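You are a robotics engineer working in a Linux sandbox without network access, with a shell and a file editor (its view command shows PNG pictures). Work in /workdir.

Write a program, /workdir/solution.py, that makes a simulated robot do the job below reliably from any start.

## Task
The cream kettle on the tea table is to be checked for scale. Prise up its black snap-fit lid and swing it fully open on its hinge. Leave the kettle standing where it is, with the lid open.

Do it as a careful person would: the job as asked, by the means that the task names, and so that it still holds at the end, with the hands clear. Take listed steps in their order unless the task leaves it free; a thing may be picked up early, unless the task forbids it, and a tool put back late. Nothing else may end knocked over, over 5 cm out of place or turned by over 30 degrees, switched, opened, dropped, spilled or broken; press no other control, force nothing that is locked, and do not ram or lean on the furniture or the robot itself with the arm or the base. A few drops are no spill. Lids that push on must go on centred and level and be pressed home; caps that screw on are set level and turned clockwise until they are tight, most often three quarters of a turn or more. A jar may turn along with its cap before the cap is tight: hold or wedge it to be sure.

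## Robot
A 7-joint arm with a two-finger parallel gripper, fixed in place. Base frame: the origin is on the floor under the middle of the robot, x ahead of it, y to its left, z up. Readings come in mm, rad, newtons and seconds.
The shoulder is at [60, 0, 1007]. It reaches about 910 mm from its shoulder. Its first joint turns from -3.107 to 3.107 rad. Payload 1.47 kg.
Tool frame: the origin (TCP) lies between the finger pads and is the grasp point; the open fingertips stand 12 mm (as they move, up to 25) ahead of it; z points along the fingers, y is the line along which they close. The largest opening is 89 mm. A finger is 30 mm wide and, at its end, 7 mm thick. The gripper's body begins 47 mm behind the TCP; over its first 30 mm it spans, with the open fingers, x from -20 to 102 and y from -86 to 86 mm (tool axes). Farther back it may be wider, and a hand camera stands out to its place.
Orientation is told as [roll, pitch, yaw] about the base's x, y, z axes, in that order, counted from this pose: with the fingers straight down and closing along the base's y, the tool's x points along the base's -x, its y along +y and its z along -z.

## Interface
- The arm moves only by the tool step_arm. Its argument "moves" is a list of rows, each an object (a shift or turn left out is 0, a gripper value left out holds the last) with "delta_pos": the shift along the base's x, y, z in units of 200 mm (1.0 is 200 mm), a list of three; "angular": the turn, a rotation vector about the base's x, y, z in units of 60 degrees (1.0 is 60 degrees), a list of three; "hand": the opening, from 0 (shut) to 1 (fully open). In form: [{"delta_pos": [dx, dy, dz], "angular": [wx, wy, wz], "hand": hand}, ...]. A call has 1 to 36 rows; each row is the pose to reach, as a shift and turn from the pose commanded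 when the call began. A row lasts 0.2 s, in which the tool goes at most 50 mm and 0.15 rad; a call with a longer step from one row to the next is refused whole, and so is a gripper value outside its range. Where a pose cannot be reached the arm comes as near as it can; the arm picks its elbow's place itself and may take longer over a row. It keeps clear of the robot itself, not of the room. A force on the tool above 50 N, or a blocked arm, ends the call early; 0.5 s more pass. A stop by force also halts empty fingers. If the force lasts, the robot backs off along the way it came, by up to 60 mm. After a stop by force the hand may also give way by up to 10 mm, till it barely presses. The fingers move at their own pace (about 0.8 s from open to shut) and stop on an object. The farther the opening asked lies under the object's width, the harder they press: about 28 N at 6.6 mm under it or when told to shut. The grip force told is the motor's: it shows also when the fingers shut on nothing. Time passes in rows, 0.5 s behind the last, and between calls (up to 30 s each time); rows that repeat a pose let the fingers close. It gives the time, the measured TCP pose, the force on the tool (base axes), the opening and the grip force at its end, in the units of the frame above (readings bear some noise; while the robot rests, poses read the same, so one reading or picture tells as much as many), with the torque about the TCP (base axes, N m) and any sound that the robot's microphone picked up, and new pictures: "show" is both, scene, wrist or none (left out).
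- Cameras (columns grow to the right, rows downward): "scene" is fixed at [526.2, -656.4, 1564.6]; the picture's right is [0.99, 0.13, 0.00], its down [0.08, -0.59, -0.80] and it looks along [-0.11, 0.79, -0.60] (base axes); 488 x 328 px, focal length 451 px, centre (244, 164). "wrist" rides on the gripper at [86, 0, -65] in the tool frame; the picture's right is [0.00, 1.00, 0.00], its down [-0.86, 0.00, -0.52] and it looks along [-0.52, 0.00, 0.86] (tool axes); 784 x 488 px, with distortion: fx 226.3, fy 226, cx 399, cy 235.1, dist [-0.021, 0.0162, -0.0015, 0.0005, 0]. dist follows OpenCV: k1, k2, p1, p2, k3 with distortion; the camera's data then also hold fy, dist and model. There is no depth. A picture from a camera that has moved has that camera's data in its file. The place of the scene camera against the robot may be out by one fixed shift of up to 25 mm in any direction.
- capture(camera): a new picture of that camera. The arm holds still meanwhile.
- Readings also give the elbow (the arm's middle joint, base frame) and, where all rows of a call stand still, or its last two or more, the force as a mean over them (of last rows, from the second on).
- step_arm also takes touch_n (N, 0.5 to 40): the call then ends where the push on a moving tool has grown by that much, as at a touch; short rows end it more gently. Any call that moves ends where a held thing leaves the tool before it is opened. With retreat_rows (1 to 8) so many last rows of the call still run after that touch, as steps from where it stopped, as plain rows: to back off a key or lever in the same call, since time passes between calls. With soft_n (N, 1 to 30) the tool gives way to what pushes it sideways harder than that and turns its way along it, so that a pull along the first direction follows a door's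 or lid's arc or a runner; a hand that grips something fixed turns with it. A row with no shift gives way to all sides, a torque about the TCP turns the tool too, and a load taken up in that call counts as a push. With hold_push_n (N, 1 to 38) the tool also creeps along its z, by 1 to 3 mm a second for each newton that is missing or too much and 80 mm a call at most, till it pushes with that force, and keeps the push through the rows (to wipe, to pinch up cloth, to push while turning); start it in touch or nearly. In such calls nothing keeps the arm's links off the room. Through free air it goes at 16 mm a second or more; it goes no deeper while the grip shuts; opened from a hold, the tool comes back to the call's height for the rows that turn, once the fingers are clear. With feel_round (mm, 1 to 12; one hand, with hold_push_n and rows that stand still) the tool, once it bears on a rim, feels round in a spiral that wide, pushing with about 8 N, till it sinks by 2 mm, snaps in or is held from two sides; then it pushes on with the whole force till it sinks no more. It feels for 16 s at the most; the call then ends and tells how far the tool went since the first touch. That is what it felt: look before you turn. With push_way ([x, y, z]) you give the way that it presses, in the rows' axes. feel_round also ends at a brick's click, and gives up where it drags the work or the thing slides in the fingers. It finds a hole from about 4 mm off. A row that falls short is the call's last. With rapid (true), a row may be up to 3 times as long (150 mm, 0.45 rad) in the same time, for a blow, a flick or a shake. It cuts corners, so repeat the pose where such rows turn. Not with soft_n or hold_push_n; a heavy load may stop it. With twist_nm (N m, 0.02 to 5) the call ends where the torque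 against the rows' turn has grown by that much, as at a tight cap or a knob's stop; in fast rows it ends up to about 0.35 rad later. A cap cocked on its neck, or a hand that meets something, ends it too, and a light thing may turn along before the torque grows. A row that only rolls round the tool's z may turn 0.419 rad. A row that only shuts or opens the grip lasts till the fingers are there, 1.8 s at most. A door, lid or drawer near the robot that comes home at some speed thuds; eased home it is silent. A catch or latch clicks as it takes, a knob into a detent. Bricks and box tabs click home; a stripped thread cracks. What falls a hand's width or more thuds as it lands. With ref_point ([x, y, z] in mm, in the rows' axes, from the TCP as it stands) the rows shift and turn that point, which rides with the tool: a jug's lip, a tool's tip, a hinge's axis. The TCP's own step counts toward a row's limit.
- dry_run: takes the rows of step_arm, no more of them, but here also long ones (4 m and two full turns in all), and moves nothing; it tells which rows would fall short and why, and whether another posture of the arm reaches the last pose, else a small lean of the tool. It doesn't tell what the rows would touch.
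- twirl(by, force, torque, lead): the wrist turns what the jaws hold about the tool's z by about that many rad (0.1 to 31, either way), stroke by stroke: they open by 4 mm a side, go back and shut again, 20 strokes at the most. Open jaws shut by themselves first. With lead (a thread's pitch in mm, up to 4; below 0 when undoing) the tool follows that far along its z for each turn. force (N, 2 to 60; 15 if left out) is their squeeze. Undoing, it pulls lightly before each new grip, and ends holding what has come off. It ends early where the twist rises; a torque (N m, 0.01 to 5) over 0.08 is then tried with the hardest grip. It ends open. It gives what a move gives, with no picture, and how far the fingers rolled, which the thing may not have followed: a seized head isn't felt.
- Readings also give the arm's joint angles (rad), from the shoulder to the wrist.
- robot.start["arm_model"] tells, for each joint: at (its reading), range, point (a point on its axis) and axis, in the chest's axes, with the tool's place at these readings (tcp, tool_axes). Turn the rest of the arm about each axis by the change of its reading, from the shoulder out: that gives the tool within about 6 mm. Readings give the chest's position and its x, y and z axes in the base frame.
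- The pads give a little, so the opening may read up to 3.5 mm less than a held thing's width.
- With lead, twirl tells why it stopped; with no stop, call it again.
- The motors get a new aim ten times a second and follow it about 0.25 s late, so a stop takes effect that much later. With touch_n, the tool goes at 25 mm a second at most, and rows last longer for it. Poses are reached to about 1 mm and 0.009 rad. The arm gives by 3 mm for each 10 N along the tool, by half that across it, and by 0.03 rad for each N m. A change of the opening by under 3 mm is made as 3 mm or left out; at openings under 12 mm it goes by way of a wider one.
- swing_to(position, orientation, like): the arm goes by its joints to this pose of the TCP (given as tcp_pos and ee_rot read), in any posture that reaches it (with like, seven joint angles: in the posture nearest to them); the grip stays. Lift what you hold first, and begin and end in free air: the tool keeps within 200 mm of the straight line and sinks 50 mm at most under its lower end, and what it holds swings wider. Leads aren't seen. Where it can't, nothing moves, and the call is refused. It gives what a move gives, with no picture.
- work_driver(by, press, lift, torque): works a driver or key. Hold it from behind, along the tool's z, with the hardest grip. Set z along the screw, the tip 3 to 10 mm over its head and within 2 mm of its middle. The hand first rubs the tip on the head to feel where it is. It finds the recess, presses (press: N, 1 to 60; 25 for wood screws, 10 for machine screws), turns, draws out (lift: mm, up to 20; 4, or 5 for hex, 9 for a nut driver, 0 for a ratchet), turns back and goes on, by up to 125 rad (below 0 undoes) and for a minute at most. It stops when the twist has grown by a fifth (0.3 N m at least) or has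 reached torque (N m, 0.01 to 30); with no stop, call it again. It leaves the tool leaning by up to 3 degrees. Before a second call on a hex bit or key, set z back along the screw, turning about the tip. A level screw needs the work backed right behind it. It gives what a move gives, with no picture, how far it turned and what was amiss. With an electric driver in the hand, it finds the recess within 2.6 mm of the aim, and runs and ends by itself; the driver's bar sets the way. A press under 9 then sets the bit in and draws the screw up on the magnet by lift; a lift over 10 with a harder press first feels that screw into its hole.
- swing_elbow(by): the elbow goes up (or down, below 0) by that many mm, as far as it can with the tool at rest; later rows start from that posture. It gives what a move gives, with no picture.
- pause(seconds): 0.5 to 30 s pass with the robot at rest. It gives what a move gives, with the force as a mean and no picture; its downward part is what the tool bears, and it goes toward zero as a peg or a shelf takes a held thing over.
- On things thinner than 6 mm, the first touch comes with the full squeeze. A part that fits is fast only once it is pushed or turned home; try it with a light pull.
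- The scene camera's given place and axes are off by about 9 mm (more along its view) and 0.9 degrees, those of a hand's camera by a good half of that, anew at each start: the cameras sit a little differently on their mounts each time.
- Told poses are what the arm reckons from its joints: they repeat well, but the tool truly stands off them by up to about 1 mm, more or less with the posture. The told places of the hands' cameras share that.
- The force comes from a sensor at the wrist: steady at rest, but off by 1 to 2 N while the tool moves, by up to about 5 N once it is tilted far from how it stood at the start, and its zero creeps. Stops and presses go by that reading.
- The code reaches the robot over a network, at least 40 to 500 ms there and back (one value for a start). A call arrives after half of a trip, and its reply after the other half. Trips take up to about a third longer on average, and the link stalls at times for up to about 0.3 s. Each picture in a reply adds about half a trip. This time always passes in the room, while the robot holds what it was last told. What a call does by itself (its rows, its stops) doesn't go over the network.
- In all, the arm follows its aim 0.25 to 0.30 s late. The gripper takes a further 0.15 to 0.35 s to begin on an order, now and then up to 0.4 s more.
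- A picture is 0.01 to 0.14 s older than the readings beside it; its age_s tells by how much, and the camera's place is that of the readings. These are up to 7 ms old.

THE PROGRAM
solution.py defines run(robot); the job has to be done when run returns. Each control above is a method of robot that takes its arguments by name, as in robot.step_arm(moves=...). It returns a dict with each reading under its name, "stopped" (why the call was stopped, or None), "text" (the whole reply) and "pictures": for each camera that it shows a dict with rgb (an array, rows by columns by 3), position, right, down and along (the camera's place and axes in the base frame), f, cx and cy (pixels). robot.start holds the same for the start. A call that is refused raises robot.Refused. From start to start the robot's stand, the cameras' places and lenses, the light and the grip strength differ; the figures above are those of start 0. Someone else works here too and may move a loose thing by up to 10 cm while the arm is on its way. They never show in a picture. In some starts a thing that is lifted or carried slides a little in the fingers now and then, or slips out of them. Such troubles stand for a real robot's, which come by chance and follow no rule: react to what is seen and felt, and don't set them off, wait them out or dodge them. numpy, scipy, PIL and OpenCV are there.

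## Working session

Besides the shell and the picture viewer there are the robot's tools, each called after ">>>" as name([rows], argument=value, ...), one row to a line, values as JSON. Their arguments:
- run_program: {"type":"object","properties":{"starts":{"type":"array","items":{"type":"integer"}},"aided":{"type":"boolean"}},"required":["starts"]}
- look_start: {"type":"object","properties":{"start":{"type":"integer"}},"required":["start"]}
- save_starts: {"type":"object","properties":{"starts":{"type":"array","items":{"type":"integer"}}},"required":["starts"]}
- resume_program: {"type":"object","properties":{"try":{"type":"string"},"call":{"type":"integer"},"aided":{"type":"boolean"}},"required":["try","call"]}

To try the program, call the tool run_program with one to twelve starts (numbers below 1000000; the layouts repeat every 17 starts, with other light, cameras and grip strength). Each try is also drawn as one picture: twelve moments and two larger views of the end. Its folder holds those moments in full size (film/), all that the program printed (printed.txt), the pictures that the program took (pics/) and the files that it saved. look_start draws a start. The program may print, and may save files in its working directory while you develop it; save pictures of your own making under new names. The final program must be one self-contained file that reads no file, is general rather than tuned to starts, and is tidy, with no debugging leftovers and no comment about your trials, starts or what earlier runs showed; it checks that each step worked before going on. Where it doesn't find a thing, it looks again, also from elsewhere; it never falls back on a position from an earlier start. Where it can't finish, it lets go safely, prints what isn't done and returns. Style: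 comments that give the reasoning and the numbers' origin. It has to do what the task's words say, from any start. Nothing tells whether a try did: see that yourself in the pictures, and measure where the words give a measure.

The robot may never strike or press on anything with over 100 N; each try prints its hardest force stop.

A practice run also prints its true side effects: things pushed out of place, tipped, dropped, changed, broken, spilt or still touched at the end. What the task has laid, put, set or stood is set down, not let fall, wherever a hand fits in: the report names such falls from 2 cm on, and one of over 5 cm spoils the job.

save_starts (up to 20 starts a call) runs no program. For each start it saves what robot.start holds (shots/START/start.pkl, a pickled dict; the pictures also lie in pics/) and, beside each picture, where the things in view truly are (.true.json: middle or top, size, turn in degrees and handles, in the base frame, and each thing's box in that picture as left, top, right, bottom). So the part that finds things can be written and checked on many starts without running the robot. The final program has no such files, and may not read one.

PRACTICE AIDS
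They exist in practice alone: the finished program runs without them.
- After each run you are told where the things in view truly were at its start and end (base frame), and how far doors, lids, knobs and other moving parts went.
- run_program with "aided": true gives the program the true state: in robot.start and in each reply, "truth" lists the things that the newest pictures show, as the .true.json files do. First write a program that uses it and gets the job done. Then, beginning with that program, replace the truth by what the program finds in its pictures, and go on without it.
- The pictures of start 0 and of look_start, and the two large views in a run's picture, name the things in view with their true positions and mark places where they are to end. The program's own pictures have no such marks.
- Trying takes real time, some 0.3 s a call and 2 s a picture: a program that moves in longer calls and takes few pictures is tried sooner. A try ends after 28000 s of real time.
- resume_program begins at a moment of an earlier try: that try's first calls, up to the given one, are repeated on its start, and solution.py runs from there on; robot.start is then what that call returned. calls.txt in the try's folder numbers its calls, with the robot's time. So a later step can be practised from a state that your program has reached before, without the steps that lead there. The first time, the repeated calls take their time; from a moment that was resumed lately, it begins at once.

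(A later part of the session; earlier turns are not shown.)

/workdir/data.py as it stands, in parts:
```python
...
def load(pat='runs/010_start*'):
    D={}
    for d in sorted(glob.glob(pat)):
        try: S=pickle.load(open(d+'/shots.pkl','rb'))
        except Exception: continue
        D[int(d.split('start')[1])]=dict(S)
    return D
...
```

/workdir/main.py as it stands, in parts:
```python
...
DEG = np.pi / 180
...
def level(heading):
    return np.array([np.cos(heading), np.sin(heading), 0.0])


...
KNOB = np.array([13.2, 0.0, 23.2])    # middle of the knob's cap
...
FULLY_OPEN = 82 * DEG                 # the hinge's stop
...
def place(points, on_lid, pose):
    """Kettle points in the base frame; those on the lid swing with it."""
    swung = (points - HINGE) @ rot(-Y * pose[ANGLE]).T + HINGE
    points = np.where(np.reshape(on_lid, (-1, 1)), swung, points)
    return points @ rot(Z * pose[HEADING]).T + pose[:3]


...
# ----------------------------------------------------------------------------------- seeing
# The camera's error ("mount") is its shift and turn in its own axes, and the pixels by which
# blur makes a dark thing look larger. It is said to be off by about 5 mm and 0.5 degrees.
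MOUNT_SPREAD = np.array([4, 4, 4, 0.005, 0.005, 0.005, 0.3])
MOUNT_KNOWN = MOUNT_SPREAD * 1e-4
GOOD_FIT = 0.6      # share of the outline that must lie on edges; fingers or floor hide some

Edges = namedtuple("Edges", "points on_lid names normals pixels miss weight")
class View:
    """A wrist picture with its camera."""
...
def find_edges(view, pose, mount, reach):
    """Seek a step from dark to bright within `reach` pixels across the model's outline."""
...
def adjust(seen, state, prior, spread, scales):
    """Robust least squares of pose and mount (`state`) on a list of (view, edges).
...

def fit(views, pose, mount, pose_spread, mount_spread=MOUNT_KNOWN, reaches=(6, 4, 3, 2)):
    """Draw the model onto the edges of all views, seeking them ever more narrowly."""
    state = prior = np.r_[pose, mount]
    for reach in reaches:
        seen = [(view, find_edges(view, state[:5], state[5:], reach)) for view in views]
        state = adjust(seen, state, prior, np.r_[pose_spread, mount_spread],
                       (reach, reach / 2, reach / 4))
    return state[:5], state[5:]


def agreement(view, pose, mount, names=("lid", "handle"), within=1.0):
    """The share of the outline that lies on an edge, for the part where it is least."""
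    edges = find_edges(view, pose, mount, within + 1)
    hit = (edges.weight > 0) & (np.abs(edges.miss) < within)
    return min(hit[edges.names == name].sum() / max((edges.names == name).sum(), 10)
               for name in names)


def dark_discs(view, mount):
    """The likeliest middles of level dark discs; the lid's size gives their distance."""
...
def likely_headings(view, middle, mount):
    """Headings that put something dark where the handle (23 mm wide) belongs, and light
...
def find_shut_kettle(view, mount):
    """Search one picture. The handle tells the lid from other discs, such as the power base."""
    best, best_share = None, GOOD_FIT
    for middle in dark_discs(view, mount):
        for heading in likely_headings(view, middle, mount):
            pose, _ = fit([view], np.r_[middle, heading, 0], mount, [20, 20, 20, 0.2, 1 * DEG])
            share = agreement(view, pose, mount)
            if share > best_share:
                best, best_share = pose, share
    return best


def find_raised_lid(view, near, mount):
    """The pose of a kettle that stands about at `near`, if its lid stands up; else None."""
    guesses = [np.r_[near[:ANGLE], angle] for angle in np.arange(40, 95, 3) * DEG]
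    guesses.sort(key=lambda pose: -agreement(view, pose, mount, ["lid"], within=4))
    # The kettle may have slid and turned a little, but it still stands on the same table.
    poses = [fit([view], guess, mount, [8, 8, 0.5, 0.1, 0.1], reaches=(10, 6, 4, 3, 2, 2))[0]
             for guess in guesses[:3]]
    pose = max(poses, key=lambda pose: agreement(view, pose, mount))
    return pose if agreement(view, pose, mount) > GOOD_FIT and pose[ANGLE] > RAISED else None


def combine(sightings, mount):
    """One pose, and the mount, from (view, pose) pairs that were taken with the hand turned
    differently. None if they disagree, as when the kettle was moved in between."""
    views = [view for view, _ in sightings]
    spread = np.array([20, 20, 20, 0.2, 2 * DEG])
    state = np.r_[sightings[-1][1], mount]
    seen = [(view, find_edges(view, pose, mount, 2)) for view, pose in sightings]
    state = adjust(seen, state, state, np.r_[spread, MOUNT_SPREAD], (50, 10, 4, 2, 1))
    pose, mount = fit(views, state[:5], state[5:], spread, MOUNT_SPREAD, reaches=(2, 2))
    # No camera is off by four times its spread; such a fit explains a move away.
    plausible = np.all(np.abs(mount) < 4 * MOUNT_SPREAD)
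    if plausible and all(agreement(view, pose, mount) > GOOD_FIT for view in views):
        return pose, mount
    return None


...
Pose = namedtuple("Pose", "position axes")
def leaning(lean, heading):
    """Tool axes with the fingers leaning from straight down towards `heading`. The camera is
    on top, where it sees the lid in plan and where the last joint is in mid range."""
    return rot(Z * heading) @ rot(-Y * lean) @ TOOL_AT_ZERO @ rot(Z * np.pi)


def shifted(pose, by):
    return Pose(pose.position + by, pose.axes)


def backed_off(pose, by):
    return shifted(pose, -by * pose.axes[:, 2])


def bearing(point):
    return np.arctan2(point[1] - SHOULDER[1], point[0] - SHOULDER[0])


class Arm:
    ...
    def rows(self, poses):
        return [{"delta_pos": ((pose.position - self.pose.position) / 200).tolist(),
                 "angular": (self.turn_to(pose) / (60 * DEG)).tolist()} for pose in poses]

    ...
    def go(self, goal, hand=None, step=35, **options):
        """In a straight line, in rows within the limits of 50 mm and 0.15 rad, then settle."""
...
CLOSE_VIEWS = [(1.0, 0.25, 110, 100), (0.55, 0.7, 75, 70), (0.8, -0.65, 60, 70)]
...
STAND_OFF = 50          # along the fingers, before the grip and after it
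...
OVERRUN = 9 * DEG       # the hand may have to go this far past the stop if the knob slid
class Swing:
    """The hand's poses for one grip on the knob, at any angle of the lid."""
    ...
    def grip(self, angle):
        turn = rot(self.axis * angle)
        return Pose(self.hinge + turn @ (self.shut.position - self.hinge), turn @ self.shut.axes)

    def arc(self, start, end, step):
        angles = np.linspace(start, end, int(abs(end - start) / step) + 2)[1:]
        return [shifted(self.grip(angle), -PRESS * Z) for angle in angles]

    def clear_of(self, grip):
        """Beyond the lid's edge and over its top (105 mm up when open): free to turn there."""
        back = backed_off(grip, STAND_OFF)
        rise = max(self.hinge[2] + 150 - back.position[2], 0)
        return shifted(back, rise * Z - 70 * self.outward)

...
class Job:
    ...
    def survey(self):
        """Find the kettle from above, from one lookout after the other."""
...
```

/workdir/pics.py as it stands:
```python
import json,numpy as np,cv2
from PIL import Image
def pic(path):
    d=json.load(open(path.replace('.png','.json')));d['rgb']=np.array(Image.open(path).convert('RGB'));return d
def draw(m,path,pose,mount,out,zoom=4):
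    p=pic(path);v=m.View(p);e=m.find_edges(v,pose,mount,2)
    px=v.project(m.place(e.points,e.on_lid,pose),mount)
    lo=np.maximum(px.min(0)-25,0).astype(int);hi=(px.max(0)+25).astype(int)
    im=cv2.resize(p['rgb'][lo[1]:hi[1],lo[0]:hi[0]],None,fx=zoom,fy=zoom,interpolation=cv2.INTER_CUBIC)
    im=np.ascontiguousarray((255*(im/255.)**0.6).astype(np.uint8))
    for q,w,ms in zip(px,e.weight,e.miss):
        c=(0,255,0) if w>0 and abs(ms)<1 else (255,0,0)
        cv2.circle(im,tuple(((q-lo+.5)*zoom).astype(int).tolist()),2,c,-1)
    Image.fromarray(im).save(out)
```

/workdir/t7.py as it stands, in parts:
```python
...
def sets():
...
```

```bash
cd /workdir && python3 - <<'EOF'
s=open('main.py').read()
s=s.replace('''# The camera's error ("mount") is its shift and turn in its own axes, and the pixels by which
# blur makes a dark thing look larger. It is said to be off by about 5 mm and 0.5 degrees.
MOUNT_SPREAD = np.array([4, 4, 4, 0.005, 0.005, 0.005, 0.3])
MOUNT_KNOWN = MOUNT_SPREAD * 1e-4
''','''# The camera's error ("mount") is its shift and turn in its own axes, and the pixels by which
# blur makes a dark thing look larger. It is specified as about 5 mm, more along the view, and
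# 0.5 degrees.
MOUNT_SPREAD = np.array([4, 4, 6, 0.007, 0.007, 0.007, 0.3])
SHUT_SPREAD = np.array([20, 20, 20, 0.2, 1.5 * DEG])    # a first guess of a shut kettle's pose
''')
old=s[s.index('def fit(views'):s.index('def agreement')]
new='''def fit(view, pose, mount, spread, reaches=(6, 4, 3, 2)):
    """Draw the model onto the picture's edges, seeking them ever more narrowly. One picture
    cannot tell the camera's error from the kettle's place, so the mount is held."""
    state = prior = np.r_[pose, mount]
    for reach in reaches:
        state = adjust([(view, find_edges(view, state[:5], mount, reach))], state, prior,
                       np.r_[spread, 1e-4 * MOUNT_SPREAD], (reach, reach / 2, reach / 4))
    return state[:5]


'''
s=s.replace(old,new)
s=s.replace('pose, _ = fit([view], np.r_[middle, heading, 0], mount, [20, 20, 20, 0.2, 1 * DEG])','pose = fit(view, np.r_[middle, heading, 0], mount, SHUT_SPREAD)')
s=s.replace('''    poses = [fit([view], guess, mount, [8, 8, 0.5, 0.1, 0.1], reaches=(10, 6, 4, 3, 2, 2))[0]
''','''    poses = [fit(view, guess, mount, [8, 8, 0.5, 0.1, 0.1], reaches=(10, 6, 4, 3, 2, 2))
''')
old=s[s.index('    views = [view for view, _ in sightings]'):s.index('    # No camera is off by four times')]
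new='''    views = [view for view, _ in sightings]
    prior, spread = np.r_[sightings[-1][1], np.zeros(7)], np.r_[SHUT_SPREAD, MOUNT_SPREAD]
    seen = [(view, find_edges(view, pose, mount, 2)) for view, pose in sightings]
    state = adjust(seen, prior, prior, spread, (50, 10, 4, 2, 1))
    for _ in range(2):
        seen = [(view, find_edges(view, state[:5], state[5:], 2)) for view in views]
        state = adjust(seen, state, prior, spread, (2, 1, 0.5))
    pose, mount = state[:5], state[5:]
'''
s=s.replace(old,new)
open('main.py','w').write(s)
EOF
cat > t9.py <<'EOF'
import main as m,glob,sys,pickle,os,copy
from main import *
np.set_printoptions(precision=1,suppress=True,linewidth=190)
R=pickle.load(open('v/sets.pkl','rb'))
T=np.array([[650,-272+61.8,999],[600,-222+61.8,999],[650,-172+61.8,999]])
S=[[(View(p),q) for p,q in zip(r[1],r[2])] for r in R]
rng=np.random.default_rng(0)
for d in (0,3,6,10,20,40):
    acc=[];n=0
    for s in S:
        for k in (1,2,3):
            a=rng.uniform(0,6.28);sh=d*level(a);s2=[]
            t=T[np.linalg.norm(T-s[-1][1][:3],axis=1).argmin()]+sh
            for i,(v,p) in enumerate(s):
                if i>=k:
                    v=copy.copy(v);v.position=v.position+sh;p=p+np.r_[sh,0,0]
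                s2.append((v,p))
            r=combine(s2,np.zeros(7));n+=1
            if r is not None: acc.append(np.r_[r[0][:3]-t,k])
            if d==0: break
    acc=np.array(acc).reshape(-1,4)
    print(d,len(acc),'of',n,'max err',np.abs(acc).max(0) if len(acc) else None,'rms',np.sqrt((acc**2).mean(0)) if len(acc) else None, np.bincount(acc[:,3].astype(int)))
EOF
OMP_NUM_THREADS=1 python3 t9.py
```

```text
0 43 of 43 max err [1.8 2.1 3.1 1. ] rms [1.  0.9 1.2 1. ] [ 0 43]
3 75 of 129 max err [ 4.5  4.7 10.3  2. ] rms [1.6 2.3 4.6 1.6] [ 0 32 43]
6 12 of 129 max err [ 5.4  3.9 15.   2. ] rms [ 1.9  2.6 13.2  1.1] [ 0 11  1]
10 2 of 129 max err [ 2.1  5.9 26.5  1. ] rms [ 1.8  5.4 25.9  1. ] [0 2]
20 0 of 129 max err None rms None []
40 0 of 129 max err None rms None []
```

```bash
cd /workdir && cat > exp10.py <<'EOF'


# ---- emulated co-worker (development only): the arm itself shoves the kettle, then returns
_run = run
state = {"n": 0}
def shove(job):
    arm, rng = job.arm, state["rng"]
    home = arm.pose
    k = job.kettle.copy()
    c = k[:3] * [1, 1, 0]
    up = shifted(home, (1180 - home.position[2]) * Z)
    arm.go(up)
    kind, d = state["kind"], state["d"]
    print("EMULATED shove", kind, round(d), "at stage", state["stage"])
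    if kind == "x":
        ax = leaning(1.15, 0.0)
        path = [c + [-190, 0, 1150], c + [-150, 0, 860]]
        for p in path: arm.go(Pose(p, ax), 0.5)
        arm.go(Pose(c + [-95 + d, 0, 860], ax), step=6)
        for p in path[::-1]: arm.go(Pose(p, ax))
    elif kind == "y":
        ax = leaning(1.0, -0.9)
        w = level(-1.1)
        path = [c - 190 * w + [0, 0, 1150], c - 160 * w + [0, 0, 870]]
        for p in path: arm.go(Pose(p, ax), 0.5)
        arm.go(Pose(c + (-90 + d) * w + [0, 0, 870], ax), step=6)
        for p in path[::-1]: arm.go(Pose(p, ax))
    else:
        s = 1 if kind == "t+" else -1
        ax = leaning(0.3, 0.0)
        path = [c + [-s * 55, -118, 1120], c + [-s * 55, -118, 965]]
        for p in path: arm.go(Pose(p, ax), 0.0)
        e = c + [s * (d * 0.7 - 20), -105, 965]
        arm.go(Pose(e, ax), step=5)
        arm.go(Pose(e + [-s * 8, -8, 0], ax))
        arm.go(Pose(e + [-s * 8, -8, 160], ax))
    arm.go(up, 1.0)
    arm.go(home)
def stage(job):
    if state["n"] == state["stage"]:
        shove(job)
    state["n"] += 1
_s = Job.sight
def _sight(self, pose):
    stage(self)
    r = _s(self, pose)
    print("sight", np.round(self.kettle[:3]), np.round(self.kettle[3:] / DEG))
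    return r
Job.sight = _sight
_p = Job.pinch_knob
def _pinch(self, swing):
    stage(self)
    return _p(self, swing)
Job.pinch_knob = _pinch
_c = Job.choose_grip
def _choose(self):
    g = _c(self)
    print("grip", g)
    return g
Job.choose_grip = _choose


def run(robot):
    rng = state["rng"] = np.random.default_rng(int(abs(robot.start["tcp_pos"][0]) * 10 + abs(robot.start["tcp_pos"][1]) * 1000) + SEED)
    state["stage"] = rng.choice(STAGES)
    state["kind"] = rng.choice(KINDS)
    state["d"] = rng.uniform(40, 100)
    _run(robot)
EOF
(cat main.py exp10.py; echo 'SEED=0; STAGES=[0,1,2,3,4]; KINDS=["x","x","y","t+","t-"]') > solution.py
```

```text
(no output)
```

>>> run_program(starts=[30,31,32,33,34,35,36,37,38,39])

```text
start 30: the program ran to its end; ended at 117 s after 67 calls; force stops 0; side effects: kettle was pushed out of place; picture: runs/016_start30/film.png
truly, at the start (base frame, mm): kettle lid middle [650.0, -214.0, 999.0], turned to -0.0 degrees (shut 0.0, open 82.0)
truly, at the end (base frame, mm): kettle lid middle [681.0, -229.0, 999.0], turned to -0.0 degrees (shut 0.0, open 82.0); kettle middle [695.0, -253.0, 898.0], turned -59.0 degrees; lunch box lid middle [787.0, -81.0, 867.0], turned to -0.0 degrees (shut 0.0, open 105.0); lunch box middle [790.0, -80.0, 821.0], turned -82.0 degrees; mug middle [750.0, -450.0, 847.0], turned -60.0 degrees; flask cup middle [1030.0, -220.0, 1032.0], turned -90.0 degrees; vacuum flask middle [1030.0, -220.0, 926.0], turned -90.0 degrees
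truly, parts that move: kettle lid turns from 0 (shut) to 82 (open) degrees: -0 at the start, -0 to -0 on the way, -0 at the end; kettle switch turns from 0 (shut) to 14 (open) degrees: -0 at the start, -0 to -0 on the way, 0 at the end; lunch box lid turns from 0 (shut) to 105 (open) degrees: -0 at the start, -0 to -0 on the way, -0 at the end; tea table left drawer slides from 0 (shut) to 336 (open) mm: 0 at the start, 0 to 0 on the way, 0 at the end
EMULATED shove t+ 93 at stage 0
sight [ 682. -223. 1011.] [121.  -1.]
sight [ 686. -222. 1005.] [121.   0.]
sight [ 685. -230. 1007.] [121.  -0.]
Not open yet: the arm cannot follow the lid's swing from here
sight [ 679. -226. 1002.] [121.  -1.]
sight [ 680. -226. 1000.] [121.  -0.]
sight [ 680. -226. 1000.] [121.   0.]
Not open yet: the arm cannot follow the lid's swing from here
sight [ 679. -227. 1001.] [121.  -0.]
sight [ 680. -227.  999.] [121.  -0.]
sight [ 680. -227.  998.] [121.   0.]
Not open yet: the arm cannot follow the lid's swing from here
sight [ 679. -226. 1001.] [121.  -1.]
sight [ 680. -226. 1000.] [121.  -0.]
sight [ 680. -227.  999.] [121.   0.]
Not open yet: the arm cannot follow the lid's swing from here
Not done: the kettle's lid is not known to be fully open (the arm cannot follow the lid's swing from here).

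start 31: the program ran to its end; ended at 123 s after 57 calls; force stops 0; side effects: kettle was pushed out of place; picture: runs/016_start31/film.png
truly, at the start (base frame, mm): kettle lid middle [601.0, -164.0, 999.0], turned to -0.0 degrees (shut 0.0, open 82.0); kettle middle [600.0, -192.0, 898.0], turned -90.0 degrees
truly, at the end (base frame, mm): kettle lid middle [666.0, -213.0, 1056.0], turned to 82.0 degrees (shut 0.0, open 82.0); kettle middle [669.0, -192.0, 898.0], turned -100.0 degrees; kettle switch middle [570.0, -199.0, 822.0], turned to 0.0 degrees (shut 0.0, open 14.0); lunch box lid middle [766.0, -19.0, 867.0], turned to -0.0 degrees (shut 0.0, open 105.0); mug middle [700.0, -400.0, 847.0], turned -60.0 degrees; lunch box middle [768.0, -18.0, 822.0], turned -67.0 degrees
truly, parts that move: kettle lid turns from 0 (shut) to 82 (open) degrees: -0 at the start, -0 to 82 on the way, 82 at the end; kettle switch turns from 0 (shut) to 14 (open) degrees: -0 at the start, -0 to -0 on the way, 0 at the end; lunch box lid turns from 0 (shut) to 105 (open) degrees: -0 at the start, -0 to -0 on the way, -0 at the end; tea table left drawer slides from 0 (shut) to 336 (open) mm: 0 at the start, 0 to 0 on the way, 0 at the end
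sight [ 595. -157. 1001.] [91.  0.]
sight [ 596. -159. 1002.] [90.  1.]
sight [ 599. -155. 1002.] [90. -1.]
grip (0.7, 0.35)
sight [ 600. -160.  998.] [90. -1.]
EMULATED shove x 76 at stage 4
Letting go: the knob is not in the fingers
Not open yet: the lid is not up
sight [ 674. -160.  998.] [80. -0.]
sight [ 674. -160.  998.] [80. -1.]
sight [ 674. -160.  998.] [80. -1.]
grip (0.7, 0.35)
sight [ 674. -160.  999.] [80. -0.]
The lid stands open, seen at 81.9 degrees.

start 32: the program ran to its end; ended at 72 s after 38 calls; force stops 0; side effects: kettle was pushed out of place; picture: runs/016_start32/film.png
truly, at the start (base frame, mm): kettle lid middle [650.0, -214.0, 999.0], turned to -0.0 degrees (shut 0.0, open 82.0)
truly, at the end (base frame, mm): kettle lid middle [603.0, -280.0, 1056.0], turned to 81.8 degrees (shut 0.0, open 82.0); kettle middle [614.0, -261.0, 898.0], turned -123.0 degrees; kettle switch middle [520.0, -230.0, 822.0], turned to 0.0 degrees (shut 0.0, open 14.0); lunch box lid middle [787.0, -81.0, 867.0], turned to -0.0 degrees (shut 0.0, open 105.0)
truly, parts that move: kettle lid turns from 0 (shut) to 82 (open) degrees: -0 at the start, -0 to 82 on the way, 81.8 at the end; kettle switch turns from 0 (shut) to 14 (open) degrees: -0 at the start, -0 to -0 on the way, 0 at the end; lunch box lid turns from 0 (shut) to 105 (open) degrees: -0 at the start, -0 to -0 on the way, -0 at the end; tea table left drawer slides from 0 (shut) to 336 (open) mm: 0 at the start, 0 to 0 on the way, 0 at the end
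sight [ 650. -210.  998.] [90.  0.]
sight [ 649. -209.  997.] [90. -0.]
EMULATED shove t- 71 at stage 2
sight [ 633. -233.  998.] [59. -1.]
sight [ 632. -233.  998.] [59. -0.]
sight [ 630. -233.  997.] [58.  0.]
sight [ 633. -234.  998.] [59. -0.]
grip (0.7, 0.35)
sight [ 631. -235.  999.] [58.  1.]
The lid stands open, seen at 82.2 degrees.

start 33: the program ran to its end; ended at 68 s after 35 calls; force stops 0; side effects: none; picture: runs/016_start33/film.png
truly, at the start (base frame, mm): kettle lid middle [601.0, -164.0, 999.0], turned to -0.0 degrees (shut 0.0, open 82.0)
truly, at the end (base frame, mm): kettle lid middle [583.0, -180.0, 999.0], turned to -0.0 degrees (shut 0.0, open 82.0); kettle middle [571.0, -205.0, 898.0], turned -114.0 degrees; kettle switch middle [473.0, -188.0, 822.0], turned to 0.0 degrees (shut 0.0, open 14.0); lunch box lid middle [737.0, -31.0, 867.0], turned to -0.0 degrees (shut 0.0, open 105.0); mug middle [700.0, -400.0, 847.0], turned -60.0 degrees; lunch box middle [740.0, -30.0, 821.0], turned -82.0 degrees
truly, parts that move: kettle lid turns from 0 (shut) to 82 (open) degrees: -0 at the start, -0 to -0 on the way, -0 at the end; lunch box lid turns from 0 (shut) to 105 (open) degrees: -0 at the start, -0 to -0 on the way, -0 at the end; kettle switch turns from 0 (shut) to 14 (open) degrees: -0 at the start, -0 to -0 on the way, 0 at the end; tea table left drawer slides from 0 (shut) to 336 (open) mm: 0 at the start, 0 to 0 on the way, 0 at the end
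EMULATED shove t- 78 at stage 0
Not open yet: the kettle was lost from view
Not open yet: the kettle was lost from view
Not open yet: the kettle was lost from view
Not open yet: the kettle was lost from view
Not done: the kettle's lid is not known to be fully open (the kettle was lost from view).

start 34: the program ran to its end; ended at 104 s after 73 calls; force stops 0; side effects: kettle was pushed out of place; picture: runs/016_start34/film.png
truly, at the start (base frame, mm): kettle lid middle [651.0, -113.0, 999.0], turned to -0.0 degrees (shut 0.0, open 82.0)
truly, at the end (base frame, mm): kettle lid middle [676.0, -136.0, 999.0], turned to -0.0 degrees (shut 0.0, open 82.0); kettle middle [691.0, -159.0, 898.0], turned -55.0 degrees; lunch box lid middle [787.0, 20.0, 867.0], turned to -0.0 degrees (shut 0.0, open 105.0); kettle switch middle [626.0, -234.0, 822.0], turned to 0.0 degrees (shut 0.0, open 14.0); lunch box middle [790.0, 20.0, 821.0], turned -82.0 degrees; mug middle [750.0, -350.0, 847.0], turned -60.0 degrees; flask cup middle [1030.0, -120.0, 1032.0], turned -90.0 degrees; vacuum flask middle [1030.0, -120.0, 926.0], turned -90.0 degrees
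truly, parts that move: kettle lid turns from 0 (shut) to 82 (open) degrees: -0 at the start, -0 to -0 on the way, -0 at the end; kettle switch turns from 0 (shut) to 14 (open) degrees: -0 at the start, -0 to -0 on the way, 0 at the end; lunch box lid turns from 0 (shut) to 105 (open) degrees: -0 at the start, -0 to -0 on the way, -0 at the end; tea table left drawer slides from 0 (shut) to 336 (open) mm: 0 at the start, 0 to 0 on the way, 0 at the end
sight [ 661. -106.  998.] [90.  1.]
EMULATED shove t+ 88 at stage 1
sight [ 681. -128.  993.] [125.   1.]
sight [ 683. -139.  997.] [125.  -1.]
sight [ 683. -130. 1001.] [126.   0.]
sight [ 681. -128.  994.] [125.   1.]
sight [ 683. -139.  997.] [125.  -0.]
Not open yet: the arm cannot follow the lid's swing from here
sight [ 674. -133. 1000.] [125.   0.]
sight [ 675. -134.  998.] [125.   0.]
sight [ 676. -134.  997.] [125.   1.]
Not open yet: the arm cannot follow the lid's swing from here
sight [ 673. -133. 1005.] [125.  -1.]
sight [ 675. -133. 1003.] [125.  -0.]
sight [ 676. -134. 1002.] [125.   1.]
Not open yet: the arm cannot follow the lid's swing from here
sight [ 674. -133. 1001.] [125.  -0.]
sight [ 676. -134. 1000.] [125.   0.]
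sight [ 676. -135.  998.] [125.   1.]
Not open yet: the arm cannot follow the lid's swing from here
Not done: the kettle's lid is not known to be fully open (the arm cannot follow the lid's swing from here).

start 35: the program ran to its end; ended at 125 s after 56 calls; force stops 0; side effects: kettle was pushed out of place; picture: runs/016_start35/film.png
truly, at the start (base frame, mm): kettle lid middle [651.0, -213.0, 999.0], turned to -0.0 degrees (shut 0.0, open 82.0)
truly, at the end (base frame, mm): kettle lid middle [735.0, -266.0, 1056.0], turned to 81.9 degrees (shut 0.0, open 82.0); kettle middle [739.0, -244.0, 898.0], turned -103.0 degrees; kettle switch middle [640.0, -246.0, 822.0], turned to 0.0 degrees (shut 0.0, open 14.0); lunch box lid middle [823.0, -61.0, 867.0], turned to -0.0 degrees (shut 0.0, open 105.0); mug middle [750.0, -450.0, 847.0], turned -60.0 degrees; lunch box middle [825.0, -60.0, 822.0], turned -64.0 degrees; flask cup middle [1030.0, -220.0, 1032.0], turned -90.0 degrees
truly, parts that move: kettle lid turns from 0 (shut) to 82 (open) degrees: -0 at the start, -0 to 82 on the way, 81.9 at the end; kettle switch turns from 0 (shut) to 14 (open) degrees: -0 at the start, -0 to -0 on the way, 0 at the end; lunch box lid turns from 0 (shut) to 105 (open) degrees: -0 at the start, -0 to -0 on the way, -0 at the end; tea table left drawer slides from 0 (shut) to 336 (open) mm: 0 at the start, 0 to 0 on the way, 0 at the end
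sight [ 642. -215. 1002.] [90.  0.]
sight [ 646. -217. 1005.] [90. -0.]
sight [ 642. -208. 1003.] [90. -0.]
grip (0.7, 0.35)
sight [ 650. -211.  999.] [90. -0.]
EMULATED shove x 98 at stage 4
Letting go: the knob is not in the fingers
Not open yet: the lid is not up
sight [ 745. -214.  999.] [77.  0.]
sight [ 745. -214.  999.] [77. -0.]
sight [ 745. -214.  999.] [77. -0.]
grip (0.7, 0.35)
sight [ 745. -214. 1000.] [77. -0.]
The lid stands open, seen at 82.3 degrees.

start 36: the program ran to its end; ended at 85 s after 38 calls; force stops 0; side effects: none; picture: runs/016_start36/film.png
truly, at the start (base frame, mm): kettle lid middle [601.0, -164.0, 999.0], turned to -0.0 degrees (shut 0.0, open 82.0)
truly, at the end (base frame, mm): kettle lid middle [642.0, -211.0, 1056.0], turned to 82.0 degrees (shut 0.0, open 82.0); kettle middle [645.0, -189.0, 898.0], turned -99.0 degrees; kettle switch middle [546.0, -198.0, 822.0], turned to 0.0 degrees (shut 0.0, open 14.0); lunch box lid middle [755.0, -26.0, 867.0], turned to -0.0 degrees (shut 0.0, open 105.0); mug middle [700.0, -400.0, 847.0], turned -60.0 degrees; lunch box middle [758.0, -25.0, 822.0], turned -73.0 degrees
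truly, parts that move: kettle lid turns from 0 (shut) to 82 (open) degrees: -0 at the start, -0 to 82 on the way, 82 at the end; kettle switch turns from 0 (shut) to 14 (open) degrees: -0 at the start, -0 to -0 on the way, 0 at the end; lunch box lid turns from 0 (shut) to 105 (open) degrees: -0 at the start, -0 to -0 on the way, -0 at the end; tea table left drawer slides from 0 (shut) to 336 (open) mm: 0 at the start, 0 to 0 on the way, 0 at the end
sight [ 603. -155.  997.] [90.  0.]
sight [ 599. -155.  995.] [90.  1.]
EMULATED shove x 53 at stage 2
sight [ 655. -157.  997.] [81.  1.]
sight [ 653. -152.  997.] [81.  0.]
sight [ 649. -152.  996.] [81.  1.]
sight [ 656. -156.  997.] [81. -0.]
grip (0.7, 0.35)
sight [ 650. -158.  997.] [81.  0.]
The lid stands open, seen at 82.3 degrees.

start 37: the program ran to its end; ended at 97 s after 49 calls; force stops 0; side effects: none; picture: runs/016_start37/film.png
truly, at the start (base frame, mm): kettle lid middle [651.0, -114.0, 999.0], turned to -0.0 degrees (shut 0.0, open 82.0)
truly, at the end (base frame, mm): kettle lid middle [700.0, -112.0, 999.0], turned to -0.0 degrees (shut 0.0, open 82.0); kettle middle [696.0, -140.0, 898.0], turned -97.0 degrees; kettle switch middle [597.0, -152.0, 822.0], turned to 0.0 degrees (shut 0.0, open 14.0); lunch box lid middle [804.0, 25.0, 867.0], turned to -0.0 degrees (shut 0.0, open 105.0); mug middle [750.0, -350.0, 847.0], turned -60.0 degrees; lunch box middle [807.0, 26.0, 822.0], turned -73.0 degrees; vacuum flask middle [1030.0, -120.0, 926.0], turned -90.0 degrees
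truly, parts that move: kettle lid turns from 0 (shut) to 82 (open) degrees: -0 at the start, -0 to -0 on the way, -0 at the end; kettle switch turns from 0 (shut) to 14 (open) degrees: -0 at the start, -0 to -0 on the way, 0 at the end; lunch box lid turns from 0 (shut) to 105 (open) degrees: -0 at the start, -0 to -0 on the way, -0 at the end; tea table left drawer slides from 0 (shut) to 336 (open) mm: 0 at the start, 0 to 0 on the way, 0 at the end
sight [ 653. -107.  999.] [90.  0.]
EMULATED shove x 48 at stage 1
sight [ 701. -105.  998.] [83.  1.]
sight [ 703. -109.  999.] [83. -0.]
sight [ 702. -105.  999.] [83.  0.]
Not open yet: the kettle was lost from view
sight [ 702. -105.  999.] [83.  0.]
Not open yet: the kettle was lost from view
sight [ 702. -105. 1000.] [83.  0.]
Not open yet: the kettle was lost from view
sight [ 702. -105.  999.] [83.  0.]
Not open yet: the kettle was lost from view
Not done: the kettle's lid is not known to be fully open (the kettle was lost from view).

start 38: the program ran to its end; ended at 118 s after 56 calls; force stops 0; side effects: kettle was pushed out of place; picture: runs/016_start38/film.png
truly, at the start (base frame, mm): kettle lid middle [650.0, -214.0, 999.0], turned to -0.0 degrees (shut 0.0, open 82.0)
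truly, at the end (base frame, mm): kettle lid middle [678.0, -319.0, 1056.0], turned to 82.0 degrees (shut 0.0, open 82.0); kettle middle [682.0, -297.0, 898.0], turned -102.0 degrees; kettle switch middle [583.0, -301.0, 822.0], turned to 0.0 degrees (shut 0.0, open 14.0); mug middle [750.0, -450.0, 847.0], turned -60.0 degrees; lunch box lid middle [787.0, -81.0, 867.0], turned to -0.0 degrees (shut 0.0, open 105.0); lunch box middle [790.0, -80.0, 821.0], turned -82.0 degrees
truly, parts that move: kettle lid turns from 0 (shut) to 82 (open) degrees: -0 at the start, -0 to 82 on the way, 82 at the end; kettle switch turns from 0 (shut) to 14 (open) degrees: -0 at the start, -0 to -0 on the way, 0 at the end; lunch box lid turns from 0 (shut) to 105 (open) degrees: -0 at the start, -0 to -0 on the way, -0 at the end; tea table left drawer slides from 0 (shut) to 336 (open) mm: 0 at the start, 0 to 0 on the way, 0 at the end
sight [ 649. -211.  996.] [90.  1.]
sight [ 650. -211.  995.] [89.  1.]
sight [ 647. -211.  995.] [90.  0.]
grip (0.7, 0.35)
sight [ 648. -209.  997.] [90.  0.]
EMULATED shove y 74 at stage 4
Letting go: the knob is not in the fingers
Not open yet: the lid is not up
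sight [ 687. -265.  997.] [77. -0.]
sight [ 687. -265.  998.] [77. -0.]
sight [ 688. -267.  998.] [77.  0.]
grip (0.7, 0.35)
sight [ 686. -266.  995.] [77. -1.]
The lid stands open, seen at 81.7 degrees.

start 39: the program ran to its end; ended at 106 s after 56 calls; force stops 0; side effects: kettle was pushed out of place; picture: runs/016_start39/film.png
truly, at the start (base frame, mm): kettle lid middle [601.0, -164.0, 999.0], turned to -0.0 degrees (shut 0.0, open 82.0); kettle middle [600.0, -192.0, 898.0], turned -90.0 degrees; kettle switch middle [503.0, -216.0, 822.0], turned to -0.0 degrees (shut 0.0, open 14.0)
truly, at the end (base frame, mm): kettle lid middle [661.0, -216.0, 1056.0], turned to 81.8 degrees (shut 0.0, open 82.0); kettle middle [664.0, -194.0, 898.0], turned -99.0 degrees; kettle switch middle [565.0, -203.0, 822.0], turned to 0.0 degrees (shut 0.0, open 14.0); lunch box lid middle [762.0, -20.0, 867.0], turned to -0.0 degrees (shut 0.0, open 105.0); mug middle [700.0, -400.0, 847.0], turned -60.0 degrees; lunch box middle [764.0, -19.0, 822.0], turned -70.0 degrees
truly, parts that move: kettle lid turns from 0 (shut) to 82 (open) degrees: -0 at the start, -0 to 82 on the way, 81.8 at the end; kettle switch turns from 0 (shut) to 14 (open) degrees: -0 at the start, -0 to -0 on the way, 0 at the end; lunch box lid turns from 0 (shut) to 105 (open) degrees: -0 at the start, -0 to -0 on the way, -0 at the end; tea table left drawer slides from 0 (shut) to 336 (open) mm: 0 at the start, 0 to 0 on the way, 0 at the end
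sight [ 594. -161. 1000.] [90.  1.]
sight [ 596. -163. 1001.] [90.  1.]
sight [ 596. -158. 1001.] [90.  1.]
grip (0.7, 0.35)
sight [ 599. -161.  998.] [90.  1.]
EMULATED shove x 73 at stage 4
Letting go: the knob is not in the fingers
Not open yet: the lid is not up
sight [ 667. -163.  999.] [81.  0.]
sight [ 667. -163.  998.] [81.  0.]
sight [ 668. -163.  999.] [81.  0.]
grip (0.7, 0.35)
sight [ 667. -164.  998.] [81.  0.]
The lid stands open, seen at 82.2 degrees.
```

```bash
cd /workdir && ls runs/016_start33/pics runs/016_start37/pics | grep png | tr '\n' ' '; cat > t4.py <<'EOF'
import main as m,sys
from main import *
from pics import *
np.set_printoptions(precision=2,suppress=True,linewidth=190)
ims=[]
for j,path in enumerate(sys.argv[1:]):
    v=View(pic(path));mount=np.zeros(7);best=None
    for middle in dark_discs(v,mount):
        for h in likely_headings(v,middle,mount):
            pose=fit(v,np.r_[middle,h,0],mount,SHUT_SPREAD)
            a,b=agreement(v,pose,mount,['lid']),agreement(v,pose,mount,['handle'])
            print(path,middle,round(h/DEG),pose,'%.2f %.2f'%(a,b))
            if abs(pose[2]-999)<30 and (best is None or a+b>best[0]): best=(a+b,pose)
    if best: draw(m,path,best[1],mount,'v/d%d.png'%j)
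EOF
```

```text
000_scene.png 000_wrist.png 005_wrist.png 018_wrist.png 024_wrist.png 027_wrist.png 033_wrist.png 036_wrist.png 042_wrist.png 045_wrist.png 000_scene.png 000_wrist.png 005_wrist.png 008_wrist.png 021_wrist.png 024_wrist.png 026_wrist.png 029_wrist.png 035_wrist.png 038_wrist.png 040_wrist.png 046_wrist.png 049_wrist.png 051_wrist.png 057_wrist.png 060_wrist.png 062_wrist.png 
```

```bash
cd /workdir && python3 t4.py runs/016_start33/pics/027_wrist.png runs/016_start37/pics/040_wrist.png; python3 - <<'EOF'
from PIL import Image
ims=[Image.open(f) for f in ('runs/016_start33/pics/027_wrist.png','runs/016_start37/pics/040_wrist.png','v/d0.png','v/d1.png')]
W=Image.new('RGB',(1568,488+max(ims[2].height,ims[3].height)))
W.paste(ims[0],(0,0));W.paste(ims[1],(784,0));W.paste(ims[2],(0,488));W.paste(ims[3],(784,488));W.save('v/m.png')
EOF
```

```text
runs/016_start33/pics/027_wrist.png [ 764.43 -467.84  967.78] 98 [ 764.25 -467.71  966.04    1.79   -0.  ] 1.00 0.11
runs/016_start33/pics/027_wrist.png [ 764.43 -467.84  967.78] 162 [ 764.05 -467.39  966.23    2.79   -0.01] 0.97 0.07
runs/016_start33/pics/027_wrist.png [ 594.61 -179.32  997.06] 66 [ 594.26 -176.46 1002.17    1.16   -0.  ] 1.00 0.51
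runs/016_start33/pics/027_wrist.png [ 594.61 -179.32  997.06] 42 [ 594.33 -176.62 1001.6     0.78    0.  ] 0.94 0.08
runs/016_start33/pics/027_wrist.png [ 862.49 -548.82  653.51] 108 [ 857.21 -549.07  659.19    1.93    0.  ] 0.80 0.06
runs/016_start33/pics/027_wrist.png [ 862.49 -548.82  653.51] 350 [ 853.97 -544.55  663.29    6.11    0.  ] 0.89 0.00
runs/016_start33/pics/027_wrist.png [1046.38 -394.71  809.23] 174 [1052.75 -396.25  802.63    3.     -0.  ] 0.80 0.00
runs/016_start33/pics/027_wrist.png [1046.38 -394.71  809.23] 200 [1047.82 -391.31  807.84    3.49    0.  ] 0.85 0.00
runs/016_start33/pics/027_wrist.png [1182.49 -175.48  653.51] 148 [1186.28 -171.24  657.19    2.66    0.  ] 0.33 0.46
runs/016_start33/pics/027_wrist.png [1182.49 -175.48  653.51] 210 [1194.11 -174.56  664.84    3.55    0.  ] 0.33 0.57
runs/016_start33/pics/027_wrist.png [476.15 115.8  675.75] 142 [470.08 118.22 682.25   2.47   0.  ] 0.35 0.06
runs/016_start33/pics/027_wrist.png [476.15 115.8  675.75] 112 [467.46 119.63 684.74   1.94   0.  ] 0.39 0.32
runs/016_start37/pics/040_wrist.png [ 791.92 -488.47  678.6 ] 352 [ 789.33 -480.02  693.04    6.17   -0.  ] 1.00 0.05
runs/016_start37/pics/040_wrist.png [ 791.92 -488.47  678.6 ] 270 [ 789.66 -477.92  695.21    4.74    0.  ] 1.00 0.00
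runs/016_start37/pics/040_wrist.png [ 701.53 -104.76  999.7 ] 82 [ 701.4  -104.38  998.24    1.45    0.  ] 0.99 0.56
runs/016_start37/pics/040_wrist.png [ 701.53 -104.76  999.7 ] 194 [ 701.46 -104.4   998.32    3.29   -0.  ] 0.58 0.09
runs/016_start37/pics/040_wrist.png [783.4 100.8 542.2] 152 [777.92 109.71 543.25   2.63   0.  ] 0.40 0.24
runs/016_start37/pics/040_wrist.png [783.4 100.8 542.2] 16 [787.29 106.22 547.36   0.26   0.  ] 0.48 0.50
runs/016_start37/pics/040_wrist.png [ 849.56 -403.42  948.58] 90 [ 850.35 -402.95  946.92    1.57    0.  ] 0.32 0.09
runs/016_start37/pics/040_wrist.png [ 849.56 -403.42  948.58] 150 [ 855.1  -410.95  942.31    2.62   -0.  ] 0.28 0.03
runs/016_start37/pics/040_wrist.png [1063.6  -343.32  802.  ] 194 [1068.01 -344.01  797.31    3.4     0.  ] 0.77 0.00
runs/016_start37/pics/040_wrist.png [1063.6  -343.32  802.  ] 170 [1082.77 -354.78  782.98    2.91    0.  ] 1.00 0.04
runs/016_start37/pics/040_wrist.png [ 620.52 -200.54  567.22] 294 [ 621.41 -207.83  566.47    5.09   -0.  ] 0.21 0.53
runs/016_start37/pics/040_wrist.png [ 620.52 -200.54  567.22] 138 [ 616.49 -198.11  567.11    2.4    -0.  ] 0.31 0.27
```

View /workdir/v/m.png

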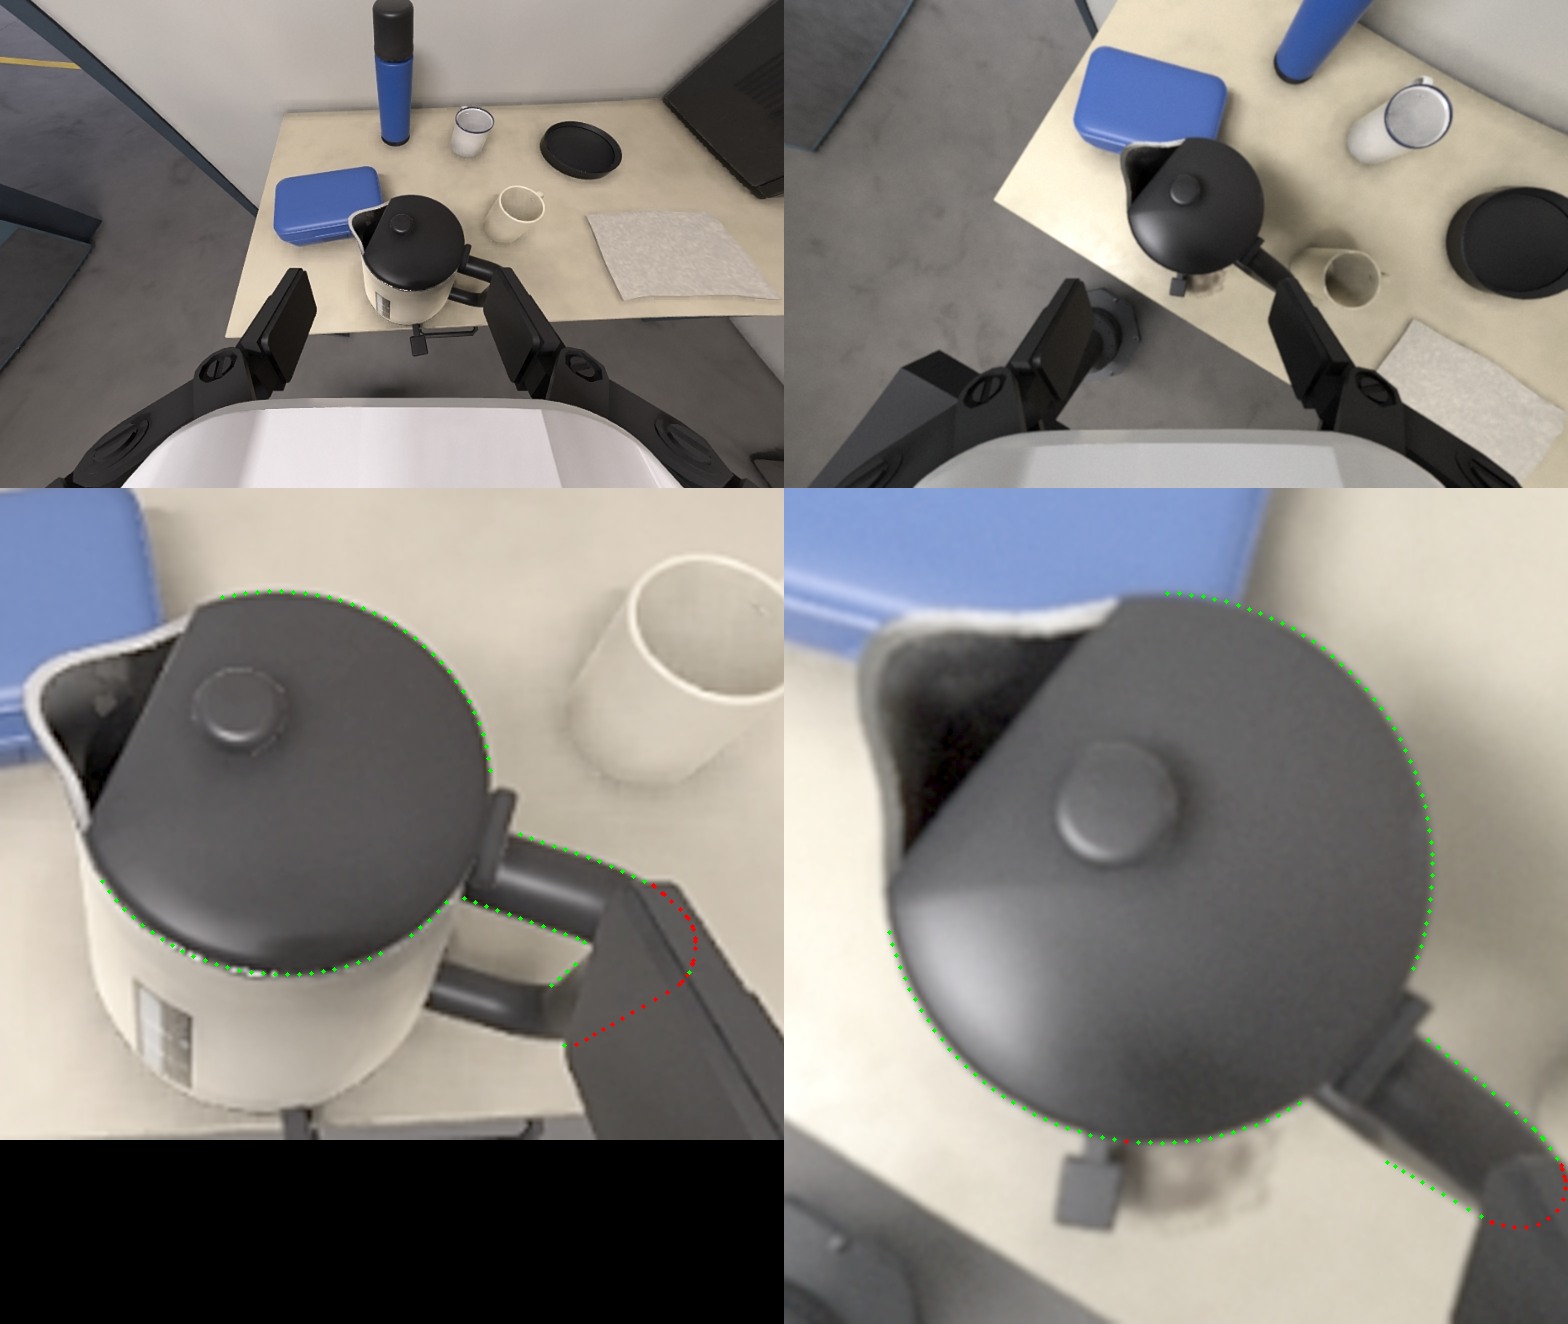

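```bash
cd /workdir && cat > exp11.py <<'EOF'


def run(robot):
    job = Job(robot)
    job.survey()
    G = [(0.7, 0.35), (0.9, 0.6), (1.05, 0.9), (1.2, 1.15), (0.9, 0.35), (1.1, 0.35), (1.1, 0.6), (1.3, 0.35), (1.3, 0.6), (1.3, 0.9), (1.1, 0.0), (1.3, 0.0), (0.7, 0.0), (0.5, 0.6), (0.7, 0.9)]
    print(G)
    for x, y in [(750, -210), (720, -280), (650, -310), (750, -110), (650, -210), (580, -310), (580, -10), (540, -160), (680, -20)]:
        for h in (50, 70, 90, 105, 120):
            k = np.array([x, y, 999, h * DEG, 0])
            out = ""
            for g in G:
                knob = place(KNOB, False, k)[0]
                path = []
                for lean, turn, back, up in CLOSE_VIEWS:
                    heading = bearing(knob) + turn
                    path.append(Pose(knob - back * level(heading) + up * Z, leaning(lean, heading)))
                swing = Swing(k, *g)
                path += [backed_off(swing.grip(0), STAND_OFF), swing.grip(0)]
                path += swing.arc(0, FULLY_OPEN + OVERRUN, 7 * DEG)
                path += [backed_off(path[-1], STAND_OFF), swing.clear_of(path[-1])]
                t = robot.dry_run(moves=job.arm.rows(path))["text"]
                out += " ." if "fall short" in t else " Y"
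                if "fall short" in t and g == G[0]:
                    why = t[:150]
                elif g == G[0]:
                    why = ""
            print(x, y, h, out, why)
EOF
cat main.py exp11.py > solution.py
```

```text
(no output)
```

>>> run_program(starts=[0])

```text
start 0: the program ran to its end; ended at 70 s after 679 calls; force stops 0; side effects: none; picture: runs/017_start0/film.png
truly, at the start (base frame, mm): kettle lid middle [651.0, -113.0, 999.0], turned to -0.0 degrees (shut 0.0, open 82.0)
truly, at the end (base frame, mm): kettle lid middle [651.0, -113.0, 999.0], turned to -0.0 degrees (shut 0.0, open 82.0); kettle middle [650.0, -141.0, 898.0], turned -90.0 degrees
truly, parts that move: kettle lid turns from 0 (shut) to 82 (open) degrees: -0 at the start, -0 to -0 on the way, -0 at the end
. . would fall short: row 16, 17, 18, 19, 20, 21 (row 16: the arm is stretched; short by 12.0 mm and 0.122 rad; no clear posture reaches the last pose fro
750 -110 120  . . . . . . . Y Y . . Y . . . would fall short: row 12, 13, 14, 15, 16, 17, 18, 19, 20, 21 (row 12: the arm is stretched; short by 7.0 mm and 0.052 rad; no clear posture reaches th
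650 -210 50  Y Y Y Y Y Y Y Y Y Y Y Y Y Y Y 
650 -210 70  Y Y Y Y Y Y Y Y Y Y Y Y Y Y Y 
650 -210 90  Y Y Y Y Y Y Y Y Y Y Y Y Y . . 
650 -210 105  . . . . Y Y Y Y Y Y Y Y . . . would fall short: row 17, 18, 19, 20, 21 (row 17: the arm is stretched; short by 11.0 mm and 0.105 rad; no clear posture reaches the last pose from he
650 -210 120  . . . . . . . Y Y . . Y . . . would fall short: row 13, 14, 15, 16, 17, 18, 19, 20, 21 (row 13: the arm is stretched; short by 4.0 mm and 0.035 rad; no clear posture reaches the la
580 -310 50  Y Y Y Y Y Y Y Y Y Y Y Y Y Y Y 
580 -310 70  Y Y Y Y Y Y Y Y Y Y Y Y Y Y Y 
580 -310 90  . Y Y . Y Y Y Y Y Y Y Y Y . . would fall short: row 20, 21 (row 20: the arm is stretched; short by 40.0 mm and 0.0 rad; no clear posture reaches the last pose from here; it does wi
580 -310 105  . . . . . Y . Y Y . Y Y . . . would fall short: row 15, 16, 17, 18, 19, 20, 21 (row 15: the arm is stretched; short by 9.0 mm and 0.105 rad; no clear posture reaches the last pose 
580 -310 120  . . . . . . . . . . . Y . . . would fall short: row 13, 14, 15, 16, 17, 18, 19, 20, 21 (row 13: the arm is stretched; short by 12.0 mm and 0.14 rad; no clear posture reaches the la
580 -10 50  Y Y Y Y Y Y Y Y Y Y Y Y Y Y Y 
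580 -10 70  Y Y Y Y Y Y Y Y Y Y Y Y Y Y Y 
580 -10 90  Y Y Y Y Y Y Y Y Y Y Y Y Y Y Y 
580 -10 105  Y Y Y Y Y Y Y Y Y Y Y Y Y Y Y 
580 -10 120  Y Y Y Y Y Y Y Y Y Y Y Y Y . . 
540 -160 50  Y Y Y Y Y Y Y Y Y Y Y Y Y Y Y 
540 -160 70  Y Y Y Y Y Y Y Y Y Y Y Y Y Y Y 
540 -160 90  Y Y Y Y Y Y Y Y Y Y Y Y Y Y Y 
540 -160 105  Y Y Y Y Y Y Y Y Y Y Y Y Y . . 
540 -160 120  . . . Y Y Y Y Y Y Y Y Y . . . would fall short: row 20, 21 (row 20: the arm is stretched; short by 47.0 mm and 0.0 rad; no clear posture reaches the last pose from here; it does wi
680 -20 50  Y Y Y . Y Y Y Y Y Y Y Y Y Y Y 
680 -20 70  Y Y Y Y Y Y Y Y Y Y Y Y Y Y Y 
680 -20 90  Y Y Y Y Y Y Y Y Y Y Y Y Y Y Y 
680 -20 105  Y Y Y Y Y Y Y Y Y Y Y Y Y . . 
680 -20 120  . . . . Y Y Y Y Y Y Y Y . . . would fall short: row 18, 19, 20, 21 (row 18: the arm is stretched; short by 5.0 mm and 0.052 rad; no clear posture reaches the last pose from here; i
```

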